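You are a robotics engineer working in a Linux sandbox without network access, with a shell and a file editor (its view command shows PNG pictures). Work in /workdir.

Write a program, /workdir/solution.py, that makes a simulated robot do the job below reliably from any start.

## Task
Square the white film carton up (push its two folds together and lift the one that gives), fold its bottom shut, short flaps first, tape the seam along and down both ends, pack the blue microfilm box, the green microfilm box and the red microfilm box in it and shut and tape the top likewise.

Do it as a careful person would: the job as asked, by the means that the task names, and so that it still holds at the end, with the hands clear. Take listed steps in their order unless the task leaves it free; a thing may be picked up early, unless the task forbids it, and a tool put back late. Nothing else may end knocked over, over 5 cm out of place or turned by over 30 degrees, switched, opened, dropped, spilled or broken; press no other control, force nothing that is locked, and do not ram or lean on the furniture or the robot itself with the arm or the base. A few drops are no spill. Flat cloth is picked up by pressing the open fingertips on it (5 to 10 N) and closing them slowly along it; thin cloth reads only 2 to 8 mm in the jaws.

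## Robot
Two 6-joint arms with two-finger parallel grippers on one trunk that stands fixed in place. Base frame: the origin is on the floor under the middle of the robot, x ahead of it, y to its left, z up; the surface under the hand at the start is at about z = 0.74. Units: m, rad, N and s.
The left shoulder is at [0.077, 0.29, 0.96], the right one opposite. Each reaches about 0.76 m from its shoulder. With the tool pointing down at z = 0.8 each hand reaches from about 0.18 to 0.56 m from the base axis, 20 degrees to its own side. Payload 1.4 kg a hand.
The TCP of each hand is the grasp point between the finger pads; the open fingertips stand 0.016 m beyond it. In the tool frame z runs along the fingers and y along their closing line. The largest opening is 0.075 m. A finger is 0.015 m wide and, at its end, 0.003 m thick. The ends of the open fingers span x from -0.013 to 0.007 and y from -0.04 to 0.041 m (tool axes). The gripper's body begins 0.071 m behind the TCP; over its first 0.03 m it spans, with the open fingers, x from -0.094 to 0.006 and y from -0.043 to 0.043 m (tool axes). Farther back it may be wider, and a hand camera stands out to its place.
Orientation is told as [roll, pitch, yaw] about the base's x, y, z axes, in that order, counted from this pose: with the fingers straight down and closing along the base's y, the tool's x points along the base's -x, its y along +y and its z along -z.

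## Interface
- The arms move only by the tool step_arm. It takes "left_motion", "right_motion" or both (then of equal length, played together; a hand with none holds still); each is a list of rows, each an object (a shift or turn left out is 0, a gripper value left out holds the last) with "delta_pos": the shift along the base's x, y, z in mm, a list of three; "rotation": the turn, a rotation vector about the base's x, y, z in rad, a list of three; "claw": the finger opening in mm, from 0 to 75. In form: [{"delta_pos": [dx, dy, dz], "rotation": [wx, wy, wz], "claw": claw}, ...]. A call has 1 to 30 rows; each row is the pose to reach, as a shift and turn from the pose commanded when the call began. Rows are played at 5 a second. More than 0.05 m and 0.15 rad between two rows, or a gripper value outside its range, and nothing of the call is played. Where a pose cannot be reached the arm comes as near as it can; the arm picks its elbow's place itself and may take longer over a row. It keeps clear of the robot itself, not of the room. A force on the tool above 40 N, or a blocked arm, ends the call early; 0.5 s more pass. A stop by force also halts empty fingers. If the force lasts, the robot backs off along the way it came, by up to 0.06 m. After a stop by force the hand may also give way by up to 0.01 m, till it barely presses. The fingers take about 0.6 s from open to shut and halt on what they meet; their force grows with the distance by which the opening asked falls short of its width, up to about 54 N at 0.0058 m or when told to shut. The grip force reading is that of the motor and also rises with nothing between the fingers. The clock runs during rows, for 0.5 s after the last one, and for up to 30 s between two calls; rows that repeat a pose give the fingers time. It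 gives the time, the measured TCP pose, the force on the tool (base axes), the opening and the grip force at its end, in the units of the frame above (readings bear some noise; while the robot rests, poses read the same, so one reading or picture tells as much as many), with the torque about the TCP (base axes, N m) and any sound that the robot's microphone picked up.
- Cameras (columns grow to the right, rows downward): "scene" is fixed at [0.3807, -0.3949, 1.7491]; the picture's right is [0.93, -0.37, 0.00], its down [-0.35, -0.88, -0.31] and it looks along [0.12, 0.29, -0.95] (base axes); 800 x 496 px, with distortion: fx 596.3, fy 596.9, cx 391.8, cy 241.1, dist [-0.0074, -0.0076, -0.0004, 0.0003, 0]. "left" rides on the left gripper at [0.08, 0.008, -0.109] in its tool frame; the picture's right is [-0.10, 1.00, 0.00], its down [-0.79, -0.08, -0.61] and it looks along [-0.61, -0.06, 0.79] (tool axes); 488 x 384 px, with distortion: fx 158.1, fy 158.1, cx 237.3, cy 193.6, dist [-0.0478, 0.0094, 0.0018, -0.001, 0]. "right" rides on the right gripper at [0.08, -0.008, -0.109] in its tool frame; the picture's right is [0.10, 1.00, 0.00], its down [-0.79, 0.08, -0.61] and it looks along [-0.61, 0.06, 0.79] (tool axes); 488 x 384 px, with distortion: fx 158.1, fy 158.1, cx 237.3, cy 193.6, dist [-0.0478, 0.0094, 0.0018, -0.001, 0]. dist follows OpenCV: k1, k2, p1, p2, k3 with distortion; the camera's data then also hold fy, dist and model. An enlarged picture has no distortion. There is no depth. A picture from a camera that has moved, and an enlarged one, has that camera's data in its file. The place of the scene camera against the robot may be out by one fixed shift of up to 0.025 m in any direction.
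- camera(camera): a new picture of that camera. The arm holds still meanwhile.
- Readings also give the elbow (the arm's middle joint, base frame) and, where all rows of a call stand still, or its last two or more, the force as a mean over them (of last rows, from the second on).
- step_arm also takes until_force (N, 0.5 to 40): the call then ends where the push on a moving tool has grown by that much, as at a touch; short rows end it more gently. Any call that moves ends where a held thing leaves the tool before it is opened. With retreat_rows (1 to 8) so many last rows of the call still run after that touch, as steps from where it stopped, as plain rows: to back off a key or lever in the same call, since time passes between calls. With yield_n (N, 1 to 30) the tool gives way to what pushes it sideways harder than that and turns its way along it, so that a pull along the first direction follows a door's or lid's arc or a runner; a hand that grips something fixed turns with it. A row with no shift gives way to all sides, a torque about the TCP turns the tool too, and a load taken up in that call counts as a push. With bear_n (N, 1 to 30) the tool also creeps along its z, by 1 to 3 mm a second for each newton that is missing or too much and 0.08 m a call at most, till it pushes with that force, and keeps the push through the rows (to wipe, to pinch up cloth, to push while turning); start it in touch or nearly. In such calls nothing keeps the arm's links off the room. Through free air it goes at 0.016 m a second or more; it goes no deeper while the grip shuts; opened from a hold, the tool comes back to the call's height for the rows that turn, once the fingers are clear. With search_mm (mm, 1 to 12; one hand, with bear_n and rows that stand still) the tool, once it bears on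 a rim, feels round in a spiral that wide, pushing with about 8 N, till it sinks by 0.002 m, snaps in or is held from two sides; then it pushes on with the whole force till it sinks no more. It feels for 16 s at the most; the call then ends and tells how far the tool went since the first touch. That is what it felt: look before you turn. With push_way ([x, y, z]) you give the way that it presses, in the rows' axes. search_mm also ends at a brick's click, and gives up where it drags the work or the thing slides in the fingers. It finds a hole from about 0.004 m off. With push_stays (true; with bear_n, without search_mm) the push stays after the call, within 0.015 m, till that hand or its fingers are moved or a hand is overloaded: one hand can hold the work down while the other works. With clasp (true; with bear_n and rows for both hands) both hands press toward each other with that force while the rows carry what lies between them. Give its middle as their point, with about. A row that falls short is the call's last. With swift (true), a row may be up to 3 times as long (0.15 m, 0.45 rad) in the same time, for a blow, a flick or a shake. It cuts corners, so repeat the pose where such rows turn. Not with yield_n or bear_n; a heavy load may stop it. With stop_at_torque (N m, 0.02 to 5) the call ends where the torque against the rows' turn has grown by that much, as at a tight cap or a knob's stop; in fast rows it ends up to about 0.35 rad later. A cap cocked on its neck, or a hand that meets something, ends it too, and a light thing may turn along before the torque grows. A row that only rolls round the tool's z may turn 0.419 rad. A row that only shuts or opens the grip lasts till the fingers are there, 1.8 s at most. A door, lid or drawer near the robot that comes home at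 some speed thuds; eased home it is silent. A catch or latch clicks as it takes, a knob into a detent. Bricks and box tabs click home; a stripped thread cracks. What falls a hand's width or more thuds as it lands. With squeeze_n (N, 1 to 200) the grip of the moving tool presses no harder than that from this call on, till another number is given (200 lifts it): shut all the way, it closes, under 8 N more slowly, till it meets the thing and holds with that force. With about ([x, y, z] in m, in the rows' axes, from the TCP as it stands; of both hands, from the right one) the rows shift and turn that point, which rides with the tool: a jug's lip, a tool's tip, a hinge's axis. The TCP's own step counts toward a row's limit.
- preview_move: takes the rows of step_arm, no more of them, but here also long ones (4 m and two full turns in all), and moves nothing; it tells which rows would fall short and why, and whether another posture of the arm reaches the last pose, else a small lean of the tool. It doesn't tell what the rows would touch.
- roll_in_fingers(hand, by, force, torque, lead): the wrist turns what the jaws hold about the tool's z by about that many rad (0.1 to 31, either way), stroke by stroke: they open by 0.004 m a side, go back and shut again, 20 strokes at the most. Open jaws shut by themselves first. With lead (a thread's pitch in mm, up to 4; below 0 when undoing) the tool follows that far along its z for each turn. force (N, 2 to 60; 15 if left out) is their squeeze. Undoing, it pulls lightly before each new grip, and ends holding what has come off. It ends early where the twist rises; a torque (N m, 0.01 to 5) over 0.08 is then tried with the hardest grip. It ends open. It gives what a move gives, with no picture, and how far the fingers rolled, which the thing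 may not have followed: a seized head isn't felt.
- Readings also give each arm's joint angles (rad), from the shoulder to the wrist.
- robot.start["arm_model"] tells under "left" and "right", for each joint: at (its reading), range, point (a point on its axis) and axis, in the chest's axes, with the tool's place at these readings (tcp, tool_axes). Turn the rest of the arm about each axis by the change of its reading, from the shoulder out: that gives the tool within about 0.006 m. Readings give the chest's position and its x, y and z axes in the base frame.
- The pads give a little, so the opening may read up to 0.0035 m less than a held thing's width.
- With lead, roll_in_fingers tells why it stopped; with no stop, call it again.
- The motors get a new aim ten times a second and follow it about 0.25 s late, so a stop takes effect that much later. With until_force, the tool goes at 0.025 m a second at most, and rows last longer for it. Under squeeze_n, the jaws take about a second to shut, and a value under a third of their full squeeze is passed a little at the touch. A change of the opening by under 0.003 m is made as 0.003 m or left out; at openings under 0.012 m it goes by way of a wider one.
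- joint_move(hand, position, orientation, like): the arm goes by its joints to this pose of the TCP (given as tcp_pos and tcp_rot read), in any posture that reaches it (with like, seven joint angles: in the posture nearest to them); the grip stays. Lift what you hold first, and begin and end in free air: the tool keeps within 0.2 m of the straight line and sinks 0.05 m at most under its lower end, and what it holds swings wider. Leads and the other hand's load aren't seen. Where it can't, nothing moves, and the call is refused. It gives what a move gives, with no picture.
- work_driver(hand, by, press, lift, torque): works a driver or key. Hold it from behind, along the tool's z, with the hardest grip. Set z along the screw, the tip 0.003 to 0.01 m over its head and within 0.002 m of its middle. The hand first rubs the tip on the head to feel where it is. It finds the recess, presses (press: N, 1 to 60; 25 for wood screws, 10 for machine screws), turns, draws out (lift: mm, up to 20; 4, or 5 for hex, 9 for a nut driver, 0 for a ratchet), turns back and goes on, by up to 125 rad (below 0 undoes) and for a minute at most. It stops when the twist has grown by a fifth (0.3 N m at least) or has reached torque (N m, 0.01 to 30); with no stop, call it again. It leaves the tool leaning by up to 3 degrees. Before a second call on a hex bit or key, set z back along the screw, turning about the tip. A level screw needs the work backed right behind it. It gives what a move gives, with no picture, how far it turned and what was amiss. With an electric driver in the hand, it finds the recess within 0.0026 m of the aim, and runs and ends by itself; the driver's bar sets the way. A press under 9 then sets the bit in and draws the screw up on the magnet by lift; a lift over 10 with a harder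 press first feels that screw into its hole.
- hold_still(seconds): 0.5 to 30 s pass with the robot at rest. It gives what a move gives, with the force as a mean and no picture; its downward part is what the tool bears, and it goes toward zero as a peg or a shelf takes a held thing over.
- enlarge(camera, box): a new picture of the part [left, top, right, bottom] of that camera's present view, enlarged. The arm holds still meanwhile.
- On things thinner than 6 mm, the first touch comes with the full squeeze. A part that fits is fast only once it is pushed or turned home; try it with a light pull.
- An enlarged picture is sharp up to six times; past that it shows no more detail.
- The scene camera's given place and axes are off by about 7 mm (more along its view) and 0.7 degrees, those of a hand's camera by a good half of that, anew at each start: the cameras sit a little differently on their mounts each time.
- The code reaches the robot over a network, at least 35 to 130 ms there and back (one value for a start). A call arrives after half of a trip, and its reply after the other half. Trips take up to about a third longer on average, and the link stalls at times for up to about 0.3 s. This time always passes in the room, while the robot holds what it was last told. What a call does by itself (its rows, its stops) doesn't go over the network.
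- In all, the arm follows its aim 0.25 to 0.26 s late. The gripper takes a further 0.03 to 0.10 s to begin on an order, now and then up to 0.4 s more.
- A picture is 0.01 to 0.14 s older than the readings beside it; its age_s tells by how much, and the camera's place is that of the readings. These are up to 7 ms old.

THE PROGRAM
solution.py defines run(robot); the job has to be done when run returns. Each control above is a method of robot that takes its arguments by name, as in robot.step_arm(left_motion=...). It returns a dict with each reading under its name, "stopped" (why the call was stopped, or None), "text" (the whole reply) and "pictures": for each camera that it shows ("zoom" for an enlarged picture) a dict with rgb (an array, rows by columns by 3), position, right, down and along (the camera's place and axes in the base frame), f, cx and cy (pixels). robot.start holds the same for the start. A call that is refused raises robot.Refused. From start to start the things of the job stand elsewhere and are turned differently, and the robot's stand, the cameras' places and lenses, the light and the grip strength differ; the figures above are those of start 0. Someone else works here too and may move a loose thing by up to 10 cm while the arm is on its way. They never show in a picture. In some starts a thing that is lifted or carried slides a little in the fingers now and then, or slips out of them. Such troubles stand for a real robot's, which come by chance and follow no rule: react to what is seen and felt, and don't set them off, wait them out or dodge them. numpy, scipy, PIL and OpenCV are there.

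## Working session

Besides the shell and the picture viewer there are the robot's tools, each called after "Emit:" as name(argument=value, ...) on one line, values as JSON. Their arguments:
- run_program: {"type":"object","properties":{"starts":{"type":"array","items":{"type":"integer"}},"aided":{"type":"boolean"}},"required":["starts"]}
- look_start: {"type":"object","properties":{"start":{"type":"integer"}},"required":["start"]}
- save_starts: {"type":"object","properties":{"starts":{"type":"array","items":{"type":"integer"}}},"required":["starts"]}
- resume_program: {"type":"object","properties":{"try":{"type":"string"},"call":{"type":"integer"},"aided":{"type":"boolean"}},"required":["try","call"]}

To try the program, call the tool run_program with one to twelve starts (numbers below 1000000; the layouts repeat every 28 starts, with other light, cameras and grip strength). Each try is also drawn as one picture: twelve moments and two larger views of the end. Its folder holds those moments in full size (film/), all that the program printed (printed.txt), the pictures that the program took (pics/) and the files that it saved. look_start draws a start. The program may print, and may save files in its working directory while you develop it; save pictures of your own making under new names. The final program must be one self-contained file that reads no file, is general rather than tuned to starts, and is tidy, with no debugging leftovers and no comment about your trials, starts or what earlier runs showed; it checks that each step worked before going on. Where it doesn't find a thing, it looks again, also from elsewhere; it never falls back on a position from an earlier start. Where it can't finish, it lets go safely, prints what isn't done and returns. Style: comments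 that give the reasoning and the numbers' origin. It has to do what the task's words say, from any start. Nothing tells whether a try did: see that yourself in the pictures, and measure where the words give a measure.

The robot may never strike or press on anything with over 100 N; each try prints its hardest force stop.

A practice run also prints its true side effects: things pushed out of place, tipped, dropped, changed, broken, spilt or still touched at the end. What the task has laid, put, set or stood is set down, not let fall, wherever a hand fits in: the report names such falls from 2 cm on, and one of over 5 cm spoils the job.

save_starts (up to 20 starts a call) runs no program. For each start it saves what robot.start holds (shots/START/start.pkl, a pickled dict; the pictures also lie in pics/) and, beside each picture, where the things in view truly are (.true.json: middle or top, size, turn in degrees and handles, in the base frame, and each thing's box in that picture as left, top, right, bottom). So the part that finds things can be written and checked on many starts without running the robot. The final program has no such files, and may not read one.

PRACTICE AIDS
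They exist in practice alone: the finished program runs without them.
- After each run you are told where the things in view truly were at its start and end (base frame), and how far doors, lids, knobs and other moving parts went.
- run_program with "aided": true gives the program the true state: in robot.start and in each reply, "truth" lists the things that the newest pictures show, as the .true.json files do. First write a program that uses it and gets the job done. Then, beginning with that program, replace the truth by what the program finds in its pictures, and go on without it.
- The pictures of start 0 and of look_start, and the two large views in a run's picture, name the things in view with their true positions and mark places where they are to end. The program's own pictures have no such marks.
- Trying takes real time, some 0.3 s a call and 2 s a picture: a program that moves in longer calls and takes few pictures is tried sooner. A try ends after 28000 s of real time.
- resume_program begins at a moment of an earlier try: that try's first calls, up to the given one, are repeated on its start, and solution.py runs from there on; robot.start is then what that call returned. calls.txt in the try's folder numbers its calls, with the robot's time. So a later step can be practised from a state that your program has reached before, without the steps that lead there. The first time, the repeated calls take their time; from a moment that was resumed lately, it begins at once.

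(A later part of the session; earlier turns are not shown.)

```bash
cd /workdir && ls && wc -l p/*.py && cat p/00_geo.py p/10_arm.py
```

```text
__pycache__
d
dev.py
dry.py
ed.py
lay.py
lay0.py
layouts.pkl
layouts0.pkl
lg.sh
mk.py
old
ov.py
p
pics
runs
sh.py
shots
solution.py
src
start0
t1.py
t2.py
t3.py
t4.py
t5.py
t6.py
t7.py
t9.py
tr.py
v
   97 p/00_geo.py
  165 p/10_arm.py
  145 p/20_hands.py
  175 p/30_things.py
  215 p/35_view.py
  251 p/40_eyes.py
  108 p/50_carry.py
  467 p/60_job.py
 1623 total
import math
import re
from dataclasses import dataclass, replace
import cv2
import numpy as np
from scipy.optimize import least_squares
from scipy.spatial.transform import Rotation

EX, EY, EZ = np.eye(3)
DOWN = np.diag([-1.0, 1.0, -1.0])          # tool axes at roll = pitch = yaw = 0
HANDS = ("left", "right")
SIDE = {"left": 1.0, "right": -1.0}        # sign of y on each hand's own side
OTHER = {"left": "right", "right": "left"}
TIP = np.array([0.0, 0.0, 0.016])          # fingertips in the tool frame
rad = np.radians


class Failed(Exception):
    """A step that did not work."""


# ---------------------------------------------------------------- geometry

def unit(v):
    v = np.asarray(v, float)
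    return v / np.linalg.norm(v)


def rot(axis, angle):
    return cv2.Rodrigues(unit(axis) * angle)[0]


def rotvec(R):
    return Rotation.from_matrix(R).as_rotvec()


def pose(p, R=np.eye(3)):
    T = np.eye(4)
    T[:3, :3], T[:3, 3] = R, p
    return T


def inv(T):
    return pose(-T[:3, :3].T @ T[:3, 3], T[:3, :3].T)


def app(T, points):
    return np.asarray(points, float) @ T[:3, :3].T + T[:3, 3]


def axes(z, x):
    """The rotation whose z is as given and whose x is as near to the given one as can be."""
    z = unit(z)
    x = unit(np.asarray(x, float) - z * np.dot(x, z))
    return np.column_stack([x, np.cross(z, x), z])


def tip_pose(p, R, tip=TIP):
    """The tool pose that brings the tool's point `tip` to p."""
    return pose(np.asarray(p, float) - R @ np.asarray(tip, float), R)


def moved(T, shift):
    return pose(T[:3, 3] + shift, T[:3, :3])


def raised(T, height):
    return moved(T, EZ * height)


def backed(T, distance):
    return moved(T, -T[:3, 2] * distance)


def between(A, B, f):
    turn = rotvec(B[:3, :3] @ A[:3, :3].T)
    return pose(A[:3, 3] + f * (B[:3, 3] - A[:3, 3]), cv2.Rodrigues(turn * f)[0] @ A[:3, :3])


def apart(A, B):
    """Distance and angle between two poses."""
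    cosine = (np.trace(A[:3, :3].T @ B[:3, :3]) - 1) / 2
    return np.linalg.norm(A[:3, 3] - B[:3, 3]), math.acos(min(1.0, max(-1.0, cosine)))


def wrap(angle, period=2 * np.pi):
    return (angle + period / 2) % period - period / 2


def flat_pose(x, y, yaw, z=0.0):
    return pose([x, y, z], rot(EZ, yaw))


def yaw_of(T):
    return math.atan2(T[1, 0], T[0, 0])


# ---------------------------------------------------------------- the arms

JOINTS = [0, 1, 3, 4, 5, 6]                # of the seven readings the third is a fixed dummy
STIFFNESS = np.array([300, 350, 350, 17, 13.5, 11.5])     # N m / rad: joint torque over lag, as read


class Arm:
    """Kinematics from robot.start: a yaw joint, three parallel pitch joints, a wrist yaw and a roll."""

    def __init__(self, start, hand):
        model = start["arm_model"][hand]
        chest = pose(start["chest position"], np.array(start["chest axes"]).T)
        self.at = np.array(model["at"])[JOINTS]
        self.axis = np.array([unit(chest[:3, :3] @ model["axis"][i]) for i in JOINTS])
        self.point = app(chest, np.array(model["point"])[JOINTS])
        self.lo, self.hi = np.array(model["range"])[JOINTS].T
        tool = np.array(model["tool_axes"])
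        self.tool = chest @ pose(model["tcp"], axes(tool[2], tool[0]))
        # The last two axes meet in the wrist point, which is fixed in the tool and lies in the arm's plane.
        self.point[4] += self.axis[4] * np.dot(self.point[5] - self.point[4], self.axis[4])
        self.wrist = app(inv(self.tool), self.point[4])
        self.heading = math.atan2(*(self.point[3] - self.point[0])[1::-1])
        plane = (self.point - self.point[0]) @ rot(EZ, self.heading)
        self.shoulder = plane[1, [0, 2]]
        links = np.diff(plane[1:5, [0, 2]], axis=0)
        self.length, self.slope = np.hypot(*links.T), np.arctan2(links[:, 1], links[:, 0])
        self.sense = -np.sign(self.axis[1:4] @ rot(EZ, self.heading)[:, 1])

    def chain(self, q):
        """The tool's pose, and the joints' places and axes."""
        T, points, directions = np.eye(4), [], []
        for axis, point, turn in zip(self.axis, self.point, q - self.at):
            points.append(T[:3, :3] @ point + T[:3, 3])
            directions.append(T[:3, :3] @ axis)
            R = cv2.Rodrigues(axis * turn)[0]
            T = T @ pose(point - R @ point, R)
        return T @ self.tool, np.array(points), np.array(directions)

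    def fk(self, q):
        return self.chain(q)[0]

    def ik(self, T, margin=0.02):
        """The joint angles for a tool pose, or None if any comes nearer to its stop than margin."""
        wrist = app(T, self.wrist) - self.point[0]
        heading = math.atan2(wrist[1], wrist[0])
        along = T[:3, 2] @ rot(EZ, heading)
        pitch = math.atan2(along[2], along[0])
        r = math.hypot(wrist[0], wrist[1]) - self.shoulder[0] - self.length[2] * math.cos(pitch)
        h = wrist[2] - self.shoulder[1] - self.length[2] * math.sin(pitch)
        a, b = self.length[:2]
        cosine = (r * r + h * h - a * a - b * b) / (2 * a * b)
        if abs(cosine) > 0.985:            # a straight elbow has no stiffness along the arm to plan on
            return None
        bend = math.acos(cosine)
        upper = math.atan2(h, r) + math.atan2(b * math.sin(bend), a + b * cosine)
        change = wrap(np.array([upper, upper - bend, pitch]) - self.slope)
        q = self.at.copy()
        q[0] += wrap(heading - self.heading) * np.sign(self.axis[0, 2])
        q[1:4] += self.sense * wrap(np.diff(change, prepend=0.0))
        if np.any(q[:4] < self.lo[:4] + margin) or np.any(q[:4] > self.hi[:4] - margin):
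            return None
        # What is left of the orientation is a turn about the fifth axis and then one about the sixth.
        rest = self.tool[:3, :3] @ self.fk(q)[:3, :3].T @ T[:3, :3] @ self.tool[:3, :3].T
        five, six = self.axis[4:]
        turn = math.atan2(np.dot(np.cross(six, rest @ six), five), np.dot(six, rest @ six))
        rest = rot(five, -turn) @ rest
        q[4] += turn
        q[5] = wrap(q[5] + math.atan2(np.dot(np.cross(five, rest @ five), six), np.dot(five, rest @ five)))
        return q if np.all(q > self.lo + margin) and np.all(q < self.hi - margin) else None

    def against(self, T, loads):
        """The pose to ask for so that the tool comes to rest at T under these loads, each a point of the
        tool and the force on it. The joints give like springs, so this also sets the force of a push."""
        q = self.ik(T, -1.0)
        if q is None:
            raise Failed("a pose is out of reach")
        _, points, directions = self.chain(q)
        torque = sum((np.cross(app(T, at) - points, force) * directions).sum(1) for at, force in loads)
        return self.fk(q - torque / STIFFNESS)

    def balls(self, q, on_tool):
        """The arm and what rides on its tool, as rows of x, y, z, radius. The forearm does not start at
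        the elbow's axis but from a housing 0.06 m out from it; the fifth joint's motor stands out, too."""
        T, joint, directions = self.chain(q)
        line = joint[3] - joint[2]
        corner = joint[2] + 0.057 * line - 0.23 * self.sense[1] * np.cross(line, directions[2])
        motor = unit(np.cross(directions[3], joint[4] - joint[3])) * self.sense[2]
        links = [np.c_[np.linspace(a, b, n), np.full(n, radius)] for a, b, n, radius in (
            (joint[4], joint[4] + 0.07 * motor, 3, 0.033), (joint[3], joint[4], 3, 0.04),
            (corner, joint[3], 8, 0.04), (joint[1], joint[2], 7, 0.045))]
        return np.vstack([np.c_[app(T, on_tool[:, :3]), on_tool[:, 3]]] + links)


def gripper_balls(opening):
    """The gripper in its own frame, as the hand and scene cameras show it: wedge-shaped fingers, flat on
    the +x side and slanted on the other, then the rail, the motor, the wrist and the camera on its stalk."""
    balls = []
    for z in (0.016, 0.006, -0.005, -0.018, -0.032, -0.046, -0.06):
        slant = np.interp(-z, [-0.016, 0.03, 0.06], [-0.006, -0.045, -0.095])
        thick = np.interp(-z, [-0.016, 0.009, 0.065], [0.003, 0.007, 0.026])
        for x in np.linspace(slant, 0.007, int((0.007 - slant) / 0.022) + 2):
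            balls += [(x, s * (opening / 2 + t), z, 0.0) for s in (-1, 1) for t in (0.0, thick)]
    balls += [(x, y, -0.081, 0.012) for x in np.linspace(-0.085, -0.005, 5) for y in np.linspace(-0.033, 0.033, 4)]
    balls += [(-0.044, 0, z, 0.032) for z in (-0.11, -0.135, -0.167)]
    balls += [(x, 0, -0.122, 0.01) for x in (0.0, 0.02, 0.04, 0.06)] + [(0.087, 0, -0.12, 0.02)]
    return np.array(balls)


class Room:
    """Obstacles as boxes, each a pose and its half sizes."""

    def __init__(self, boxes):
        self.names = list(boxes)
        self.R = np.array([T[:3, :3] for T, _ in boxes.values()])
        self.middle = np.array([T[:3, 3] for T, _ in boxes.values()])
        self.half = np.array([half for _, half in boxes.values()], float)

    def gaps(self, balls):
        """How far each box is from the nearest ball."""
        d = np.abs((balls[None, :, :3] - self.middle[:, None]) @ self.R) - self.half[:, None]
        return (np.linalg.norm(np.maximum(d, 0), axis=2) + np.minimum(d.max(2), 0) - balls[:, 3]).min(1)


def ball_gap(a, b):
    return (np.linalg.norm(a[:, None, :3] - b[None, :, :3], axis=2) - a[:, 3:] - b[:, 3]).min()


def find_way(start, goal, free, lo, hi):
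    """Joint angles leading from start to goal through free postures: straight if that is free, else by
    two trees grown toward each other (RRT-connect), and then with its corners cut."""
    def clear(a, b):
        n = int(np.abs(b - a).max() / 0.04) + 1
        order = sorted(range(1, n + 1), key=lambda i: -(i & -i))      # coarse to fine, to fail early
        return all(free(a + (b - a) * i / n) for i in order)

    def grow(tree, target):
        i = int(np.argmin(np.linalg.norm(np.array([path[-1] for path in tree]) - target, axis=1)))
        step = target - tree[i][-1]
        q = tree[i][-1] + step * min(1.0, 0.35 / max(np.abs(step).max(), 1e-9))
        if not clear(tree[i][-1], q):
            return None
        tree.append(tree[i] + [q])
        return q

    if clear(start, goal):
        return [start, goal]
    dice = np.random.default_rng(0)
    trees = [[start]], [[goal]]
    for k in range(1500):
        one, other = trees[k % 2], trees[1 - k % 2]
        around = start + (goal - start) * dice.random()
        q = grow(one, np.clip(around + dice.normal(0, 0.4 + k / 600, 6), lo, hi))
        met = q
        while met is not None:
            met = grow(other, q)
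            if met is not None and np.allclose(met, q):
                way = trees[0][-1] + trees[1][-1][-2::-1]
                for _ in range(40):
                    i, j = sorted(dice.integers(0, len(way), 2))
                    if j > i + 1 and clear(way[i], way[j]):
                        way = way[:i + 1] + way[j:]
                return way
    return None
```

```bash
cd /workdir && cat p/20_hands.py p/30_things.py
```

```text
# ---------------------------------------------------------------- moving

ARM_GAP = 0.03                             # the robot refuses to bring its arms much nearer to each other
NO_BALLS = np.zeros((0, 4))


class Hands:
    """Both arms: what they were last told, where they are, and moves along lines or round obstacles."""

    def __init__(self, robot):
        self.robot = robot
        self.reply = robot.start
        self.arm = {h: Arm(robot.start, h) for h in HANDS}
        self.aim = {h: self.at(h) for h in HANDS}
        self.load = {h: NO_BALLS for h in HANDS}               # balls of what is carried, in the tool frame
        self.weight = {h: [] for h in HANDS}                   # and its weight as a load
        self.heard = ""                                        # the sounds during the last move

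    def obstacles(self):
        return {}

    def at(self, hand):
        turn = Rotation.from_euler("xyz", self.reply[hand + "_tcp_rot"]).as_matrix()
        return pose(self.reply[hand + "_tcp_pos"], turn @ DOWN)

    def joints(self, hand):
        return np.array(self.reply[hand + "_joint angles"])[JOINTS]

    def width(self, hand):
        return self.reply[hand + "_width"]

    def shape(self, hand, opening=None):
        return np.vstack([gripper_balls(self.width(hand) if opening is None else opening), self.load[hand]])

    def carry(self, hand, grip=None, balls=NO_BALLS, weight=0.0, middle=(0, 0, 0)):
        """Note what a hand holds; grip is the tool's pose in the thing's frame."""
        back = np.eye(4) if grip is None else inv(grip)
        self.load[hand] = np.c_[app(back, balls[:, :3]), balls[:, 3]]
        self.weight[hand] = [(app(back, middle), -weight * EZ)]

    def pushing(self, hand, T, force=(0, 0, 0), at=TIP):
        """The aim with which the tool rests at T, bears what it carries and pushes with this force."""
        return self.arm[hand].against(T, self.weight[hand] + [(at, -np.asarray(force, float))])

    def wait(self, seconds):
        self.reply = self.robot.hold_still(seconds=seconds)

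    def go(self, left=None, right=None, step=0.03, turn=0.1, claw=None, rest=0, **options):
        """Straight moves through one pose or a list of them for each hand, by step and turn a row, with
        `rest` still rows at the end. claw gives openings in m."""
        claw = claw or {}
        ways = {h: [self.aim[h]] + (T if isinstance(T, list) else [T])
                for h, T in zip(HANDS, (left, right)) if T is not None}
        count = max([len(w) for w in ways.values()] + [2])
        ways.update({h: [self.aim[h]] * count for h in claw if h not in ways})
        rows = []
        for k in range(count - 1):
            n = max(1, math.ceil(max(max(np.divide(apart(w[k], w[k + 1]), (step, turn))) for w in ways.values())))
            rows += [{h: between(w[k], w[k + 1], (i + 1) / n) for h, w in ways.items()} for i in range(n)]
        rows += rows[-1:] * rest
        self.heard = ""
        while rows:
            motion = {h + "_motion": [{"delta_pos": (1e3 * (row[h][:3, 3] - self.aim[h][:3, 3])).tolist(),
                                       "rotation": rotvec(row[h][:3, :3] @ self.aim[h][:3, :3].T).tolist(),
                                       **({"claw": 1e3 * claw[h]} if h in claw else {})} for row in rows[:30]]
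                      for h in ways}
            self.reply = self.robot.step_arm(**motion, **options)
            self.heard += str(self.reply.get("heard", ""))
            why = self.reply["stopped"] or ("out of reach" if "out of reach" in self.reply["text"] else None)
            if why is None:
                self.aim.update(rows[:30][-1])
                rows = rows[30:]
                continue
            # After a stop the robot counts on from where the tools are.
            self.aim.update({h: self.at(h) for h in ways})
            if "left the tool" not in why or any(len(self.load[h]) for h in ways):
                raise Failed("a move was cut short: " + why)
            # A flap sliding off an empty hand counts as a lost load, too; that move simply goes on.
            rows = rows[int(re.search(r"row (\d+)", why).group(1)) - 1:]
            rows = [{h: between(self.aim[h], rows[0][h], f) for h in ways} for f in (0.33, 0.67)] + rows

    def move(self, hand, poses, claw=None, **options):
        self.go(**{hand: poses}, claw=None if claw is None else {hand: claw}, **options)

    def jaws(self, hand, opening, **options):
        self.go(claw={hand: opening}, rest=2, **options)

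    def bear(self, hand, force=(0, 0, 0)):
        """Push with this force, and no other, from where the tool is."""
        self.move(hand, self.pushing(hand, self.at(hand), force), step=0.008, rest=1)

    def catch_up(self, ends):
        """Soft arms trail what friction holds back, so add what these hands still lack of their ends."""
        for _ in range(3):
            self.go(**{h: moved(self.aim[h], (T - self.at(h))[:3, 3] * [1, 1, 0]) for h, T in ends.items()},
                    step=0.006, rest=2)

    def room(self, ignore=()):
        return Room({name: box for name, box in self.obstacles().items() if not name.startswith(tuple(ignore))})

    def clearance(self, hand, poses, shape, room, margin=0.06):
        """The least gap to the obstacles over these poses; -1 if one of them is out of reach."""
        joints = []
        for T in poses:
            joints.append(self.arm[hand].ik(T, margin))
            if joints[-1] is None:
                return -1.0
        return min(room.gaps(self.arm[hand].balls(q, shape)).min() for q in joints)

    def withdraw(self, hand, claw=None):
        self.travel(hand, pose([0.3, SIDE[hand] * 0.4, 1.0], rot(EY, -rad(15)) @ DOWN), claw)

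    def travel(self, hand, goal, claw=None, ignore=(), margin=0.025, step=0.04):
        """Bring one hand to a pose, round the obstacles and the other arm."""
        arm, other = self.arm[hand], OTHER[hand]
        goal = self.pushing(hand, goal)
        start, end = arm.ik(self.aim[hand], -0.01), arm.ik(goal, 0.0)
        if end is None:
            raise Failed("a pose is out of the %s arm's reach" % hand)
        start = self.joints(hand) if start is None else start
        room = self.room(ignore)
        shape = self.shape(hand) if claw is None else np.vstack([self.shape(hand), gripper_balls(claw)])
        fellow = self.arm[other].balls(self.joints(other), self.shape(other))[::2]

        def gaps(q):
            balls = arm.balls(q, shape)
            return np.append(room.gaps(balls), ball_gap(balls[::2], fellow) - ARM_GAP)

        # What is nearer than the margin at either end may be passed as near as that, but only near that end.
        ends = [(q, np.minimum(gaps(q), margin) - 0.003) for q in (start, end)]

        def free(q):
            need = np.min([least + 0.06 * np.abs(q - there).max() for there, least in ends], axis=0)
            return np.all(gaps(q) > np.minimum(need, margin - 0.003))

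        way = find_way(start, end, free, np.maximum(arm.lo + 0.05, [-1.6, -1, 0.4, -2, 0, -3]), arm.hi - 0.05)
        if way is None:
            raise Failed("no free way for the %s arm" % hand)
        poses = []
        for a, b in zip(way, way[1:]):
            n = int(max(np.abs(b - a).max() / 0.09, apart(arm.fk(a), arm.fk(b))[0] / (0.8 * step))) + 1
            poses += [arm.fk(a + (b - a) * (i + 1) / n) for i in range(n)] + [arm.fk(b)]
        self.move(hand, poses[:-1], claw, step=step + 0.008, turn=0.145)


# ---------------------------------------------------------------- the things of the job
# Sizes are those of the job's own things, measured once from enlarged pictures.

TABLE = 0.74
LONG, WIDE, CARD = 0.12, 0.085, 0.0035     # half length and width between the inner faces; thickness
WALL, END_WALL, FLAP = 0.058, 0.0545, 0.085    # half heights of the long and short walls; flap length
OPEN, SHUT = (0, 0, 0, 0), (90, 90, 90, 90)    # flap angles: near, left, far, right
BOX = np.array([0.049, 0.02, 0.049])       # half sizes of a microfilm box
COLOURS = ("blue", "green", "red")
FLAT = 2.0                                 # degrees between the walls of the flat carton
JAWS_OPEN = 0.072
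STRADDLE = 0.05                            # the opening with which one hand holds both long flaps down


@dataclass
class Carton:
    """The carton at a place on the table: x away from the robot, y along its length to the left.
    Lying, the place is under its lower long wall and the upper flaps face the robot."""
    place: np.ndarray
    standing: bool = False
    square: float = 90.0                   # angle between a long and a short wall
    upper: tuple = OPEN
    lower: tuple = OPEN

    def middle(self):
        """The frame in the middle of the tube, z toward the upper flaps."""
        if self.standing:
            return self.place @ pose(EZ * (WALL + (FLAP if self.lower == OPEN else CARD)))
        a = rad(self.square)
        return self.place @ pose([0, -WIDE * math.cos(a), WIDE * math.sin(a) + CARD], rot(EY, -np.pi / 2))

    def top(self):
        """The frame in the middle of the opening, at the height of the long flaps' creases."""
        return self.middle() @ pose(EZ * WALL)

    def plates(self):
        """Walls and flaps as boxes: a pose and half sizes each."""
        a, middle, plates = rad(self.square), self.middle(), {}
        across = WIDE * np.array([math.sin(a), -math.cos(a), 0])
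        corners = [-across - LONG * EY, -across + LONG * EY, across + LONG * EY, across - LONG * EY]
        for i in range(4):
            p, q = corners[i], corners[(i + 1) % 4]
            along, half, height = unit(q - p), np.linalg.norm(q - p) / 2, (WALL, END_WALL)[i % 2]
            out = np.cross(EZ, along)
            plates["wall %d" % i] = (middle @ pose((p + q + out * CARD) / 2, axes(out, along)),
                                     [half, height, CARD / 2])
            for end, angles in ((1, self.upper), (-1, self.lower)):
                c, s = math.cos(rad(angles[i])), math.sin(rad(angles[i]))
                way, face = end * EZ * c - out * s, out * c + end * EZ * s
                centre = (p + q + way * FLAP + face * CARD) / 2 + end * EZ * height
                plates["flap %d %d" % (i, end)] = (middle @ pose(centre, axes(face, along)),
                                                   [half, FLAP / 2, CARD / 2])
        return plates


# The tape gun's frame, as it lies: x from the handle to the roller, z up. The tape leaves toward +y.
ROLLER, ROLLER_R = np.array([0.141, -0.05, 0.0]), 0.0125
ROLL, ROLL_R = np.array([0.034, 0.0075, 0.0]), 0.055
HANDLE_Y, GUN_HALF = -0.017, np.array([0.154, 0.063, 0.029])
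HANDLE = (pose([-0.092, HANDLE_Y, 0]), (0.0615, 0.011, 0.015))
GUN_BALLS = np.array([(x, HANDLE_Y, 0, 0.016) for x in np.linspace(-0.14, -0.03, 6)]
                     + [(*(ROLL + 0.03 * rot(EZ, a)[:, 0]), 0.029) for a in np.arange(8) * np.pi / 4]
                     + [(x, y, z, 0.0125) for x, y in ((0.141, -0.05), (0.137, -0.03), (0.11, -0.028))
                        for z in (-0.016, 0.016)])
BOX_BALLS = np.array([(x, 0, z, 0.02) for x in np.linspace(-0.032, 0.032, 3) for z in np.linspace(-0.029, 0.029, 3)])


@dataclass(frozen=True)
class Kind:
    """What is needed to find, grip and carry a loose thing."""
    title: str
    hand: str
    lookouts: list                         # where that hand looks for it; None is the scene camera
    blocks: list                           # its shape as an obstacle
    balls: np.ndarray                      # and as a load
    width: float                           # in the jaws
    squeeze: float
    weight: float
    middle: tuple = (0, 0, 0)


KINDS = {colour: Kind(colour + " box", "left", [None, (0.36, 0.22, 1.0), (0.42, 0.04, 1.02), (0.4, 0.4, 1.0)],
                      [(np.eye(4), BOX)], BOX_BALLS, 0.04, 20, 1.5) for colour in COLOURS}
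KINDS["gun"] = Kind("tape gun", "right", [(0.42, -0.5, 0.96), (0.32, -0.42, 1.0), (0.42, -0.6, 0.96), None],
                    [(pose([0.066, 0, 0]), (0.088, *GUN_HALF[1:])), HANDLE], GUN_BALLS, 0.022, 200, 4.3, (0.02, 0, 0))


def leaning(side, lean, pitch=0.0, turn=0.0):
    """Fingers down and closing along x, the wrist leaning toward the side's end (+1 left) and back toward
    the robot by pitch, all turned about the vertical. The camera is on the left. Angles in degrees."""
    down = [0, -side * math.sin(rad(lean)), -math.cos(rad(lean))]
    return rot(EZ, rad(turn)) @ rot(EY, -rad(pitch)) @ axes(down, EY)


def on_flap(out, crease, angle, r):
    """A point on a flap's outer face, r from its crease, with the flap's direction and outward normal."""
    c, s = math.cos(rad(angle)), math.sin(rad(angle))
    way, face = EZ * c - out * s, out * c + EZ * s
    return crease + way * r + face * CARD, way, face


def creaser(side, angle):
    """Shut fingertips on the middle of a short flap. The left hand has its slanted side toward the flap,
    so it must lean farther to stay clear of it."""
    out = side * EY
    point, _, face = on_flap(out, out * LONG - EZ * CARD, angle, 0.06)
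    lean = np.interp(angle, [0, 105], [58, 34] if side > 0 else [35, 20])
    return tip_pose(point + 0.0015 * face, leaning(side, lean, 15 if side > 0 else 25))


def presser(height):
    """The right gripper with its slanted side level, which is long enough to lie on both short flaps."""
    z = rot(EZ, rad(2)) @ rot(EX, -rad(49.5)) @ EY
    return tip_pose([-0.034, 0.066, height], axes(z, EZ), (-0.006, 0, 0.016))


def flap_grip(side, pitch):
    """Jaws on the left or right short flap, in the frame of the carton's middle. The wrist is back toward
    the near wall by pitch."""
    return pose([-0.012, side * (LONG + CARD / 2), END_WALL + FLAP - 0.01], rot(EY, -rad(pitch)) @ DOWN)


def long_grip(side, angle):
    """The left jaws round the left edge of the far (+1) or near long flap. They point nearly along its
    crease, so that folding it is mostly a roll of the wrist."""
    point, way, face = on_flap(side * EX, side * EX * WIDE, angle, 0.052)
    slant = rad(70 if side > 0 else 80)
    return pose(point - face * CARD / 2 + EY * 0.103, axes(-way * math.cos(slant) - EY * math.sin(slant), -way))


def anchor(angle, lift=0.0):
    """The right fingertips on the far flap."""
    point, _, face = on_flap(EX, EX * WIDE, angle, 0.045)
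    return tip_pose(point + face * lift - EY * 0.06, leaning(-1, 18, 18))


def holder(angle, lift=0.0):
    """The left hand, open by STRADDLE, with its near fingertip on the near flap. When that is shut, the
    other fingertip is on the far flap."""
    point, _, face = on_flap(-EX, -EX * WIDE, angle, WIDE - 0.018)
    R = leaning(1, 36, np.interp(angle, [0, 90], [15, 0]), 22)
    return tip_pose(point + face * lift + EY * 0.078, R, TIP - np.sign(R[0, 1]) * EY * (STRADDLE / 2 + 0.001))


def steadier(lift=0.0):
    """The shut left fingertips on the lid. Of all poses this keeps the left arm farthest above the right
    one, while that leads the gun down the left end wall."""
    heading = rot(EZ, rad(-42))
    R = axes(heading @ rot(EY, -rad(32)) @ -EZ, -heading[:, 0]) @ rot(EZ, rad(-26))
    return tip_pose([-0.018, 0.062, CARD + lift], R)


def clasp(side, slant, turn):
    """A shut hand's tips at the origin, on an end wall; a slant of 90 degrees is square to it. Only the
    pads bite, and they only touch within 30 degrees of that. The hand is rolled by turn, top away."""
    z = rot(EY, rad(25)) @ [math.cos(rad(slant)), -side * math.sin(rad(slant)), 0]
    return tip_pose(np.zeros(3), axes(z, -side * EY) @ rot(EZ, -side * rad(turn)), (0.005, 0, 0.016))


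def gun_grip(flip, x, lean=0):
    """The tool in the gun's frame, from above on the handle; flip 1 has the camera toward the roller.
    With a lean the wrist stays back toward the handle's end."""
    return backed(pose([x, HANDLE_Y, 0], rot(EY, -rad(lean)) @ axes(-EZ, flip * EX)), -0.008)


def box_grip(flip, x=0.0, lean=0, tilt=0, depth=0.014):
    """The tool in a box's frame (x along it, z up), on its two large faces and depth below its top."""
    return pose([x, 0, BOX[2] - depth], rot(EX, rad(tilt)) @ rot(EY, -rad(lean)) @ axes(-EZ, flip * EX))


def gun_at(y, z, lean):
    """The gun's pose with its roller over the seam, the handle leaning to the left by lean degrees."""
    return tip_pose([0, y, z], axes(-EX, -rot(EX, -rad(lean)) @ EZ), ROLLER)
```

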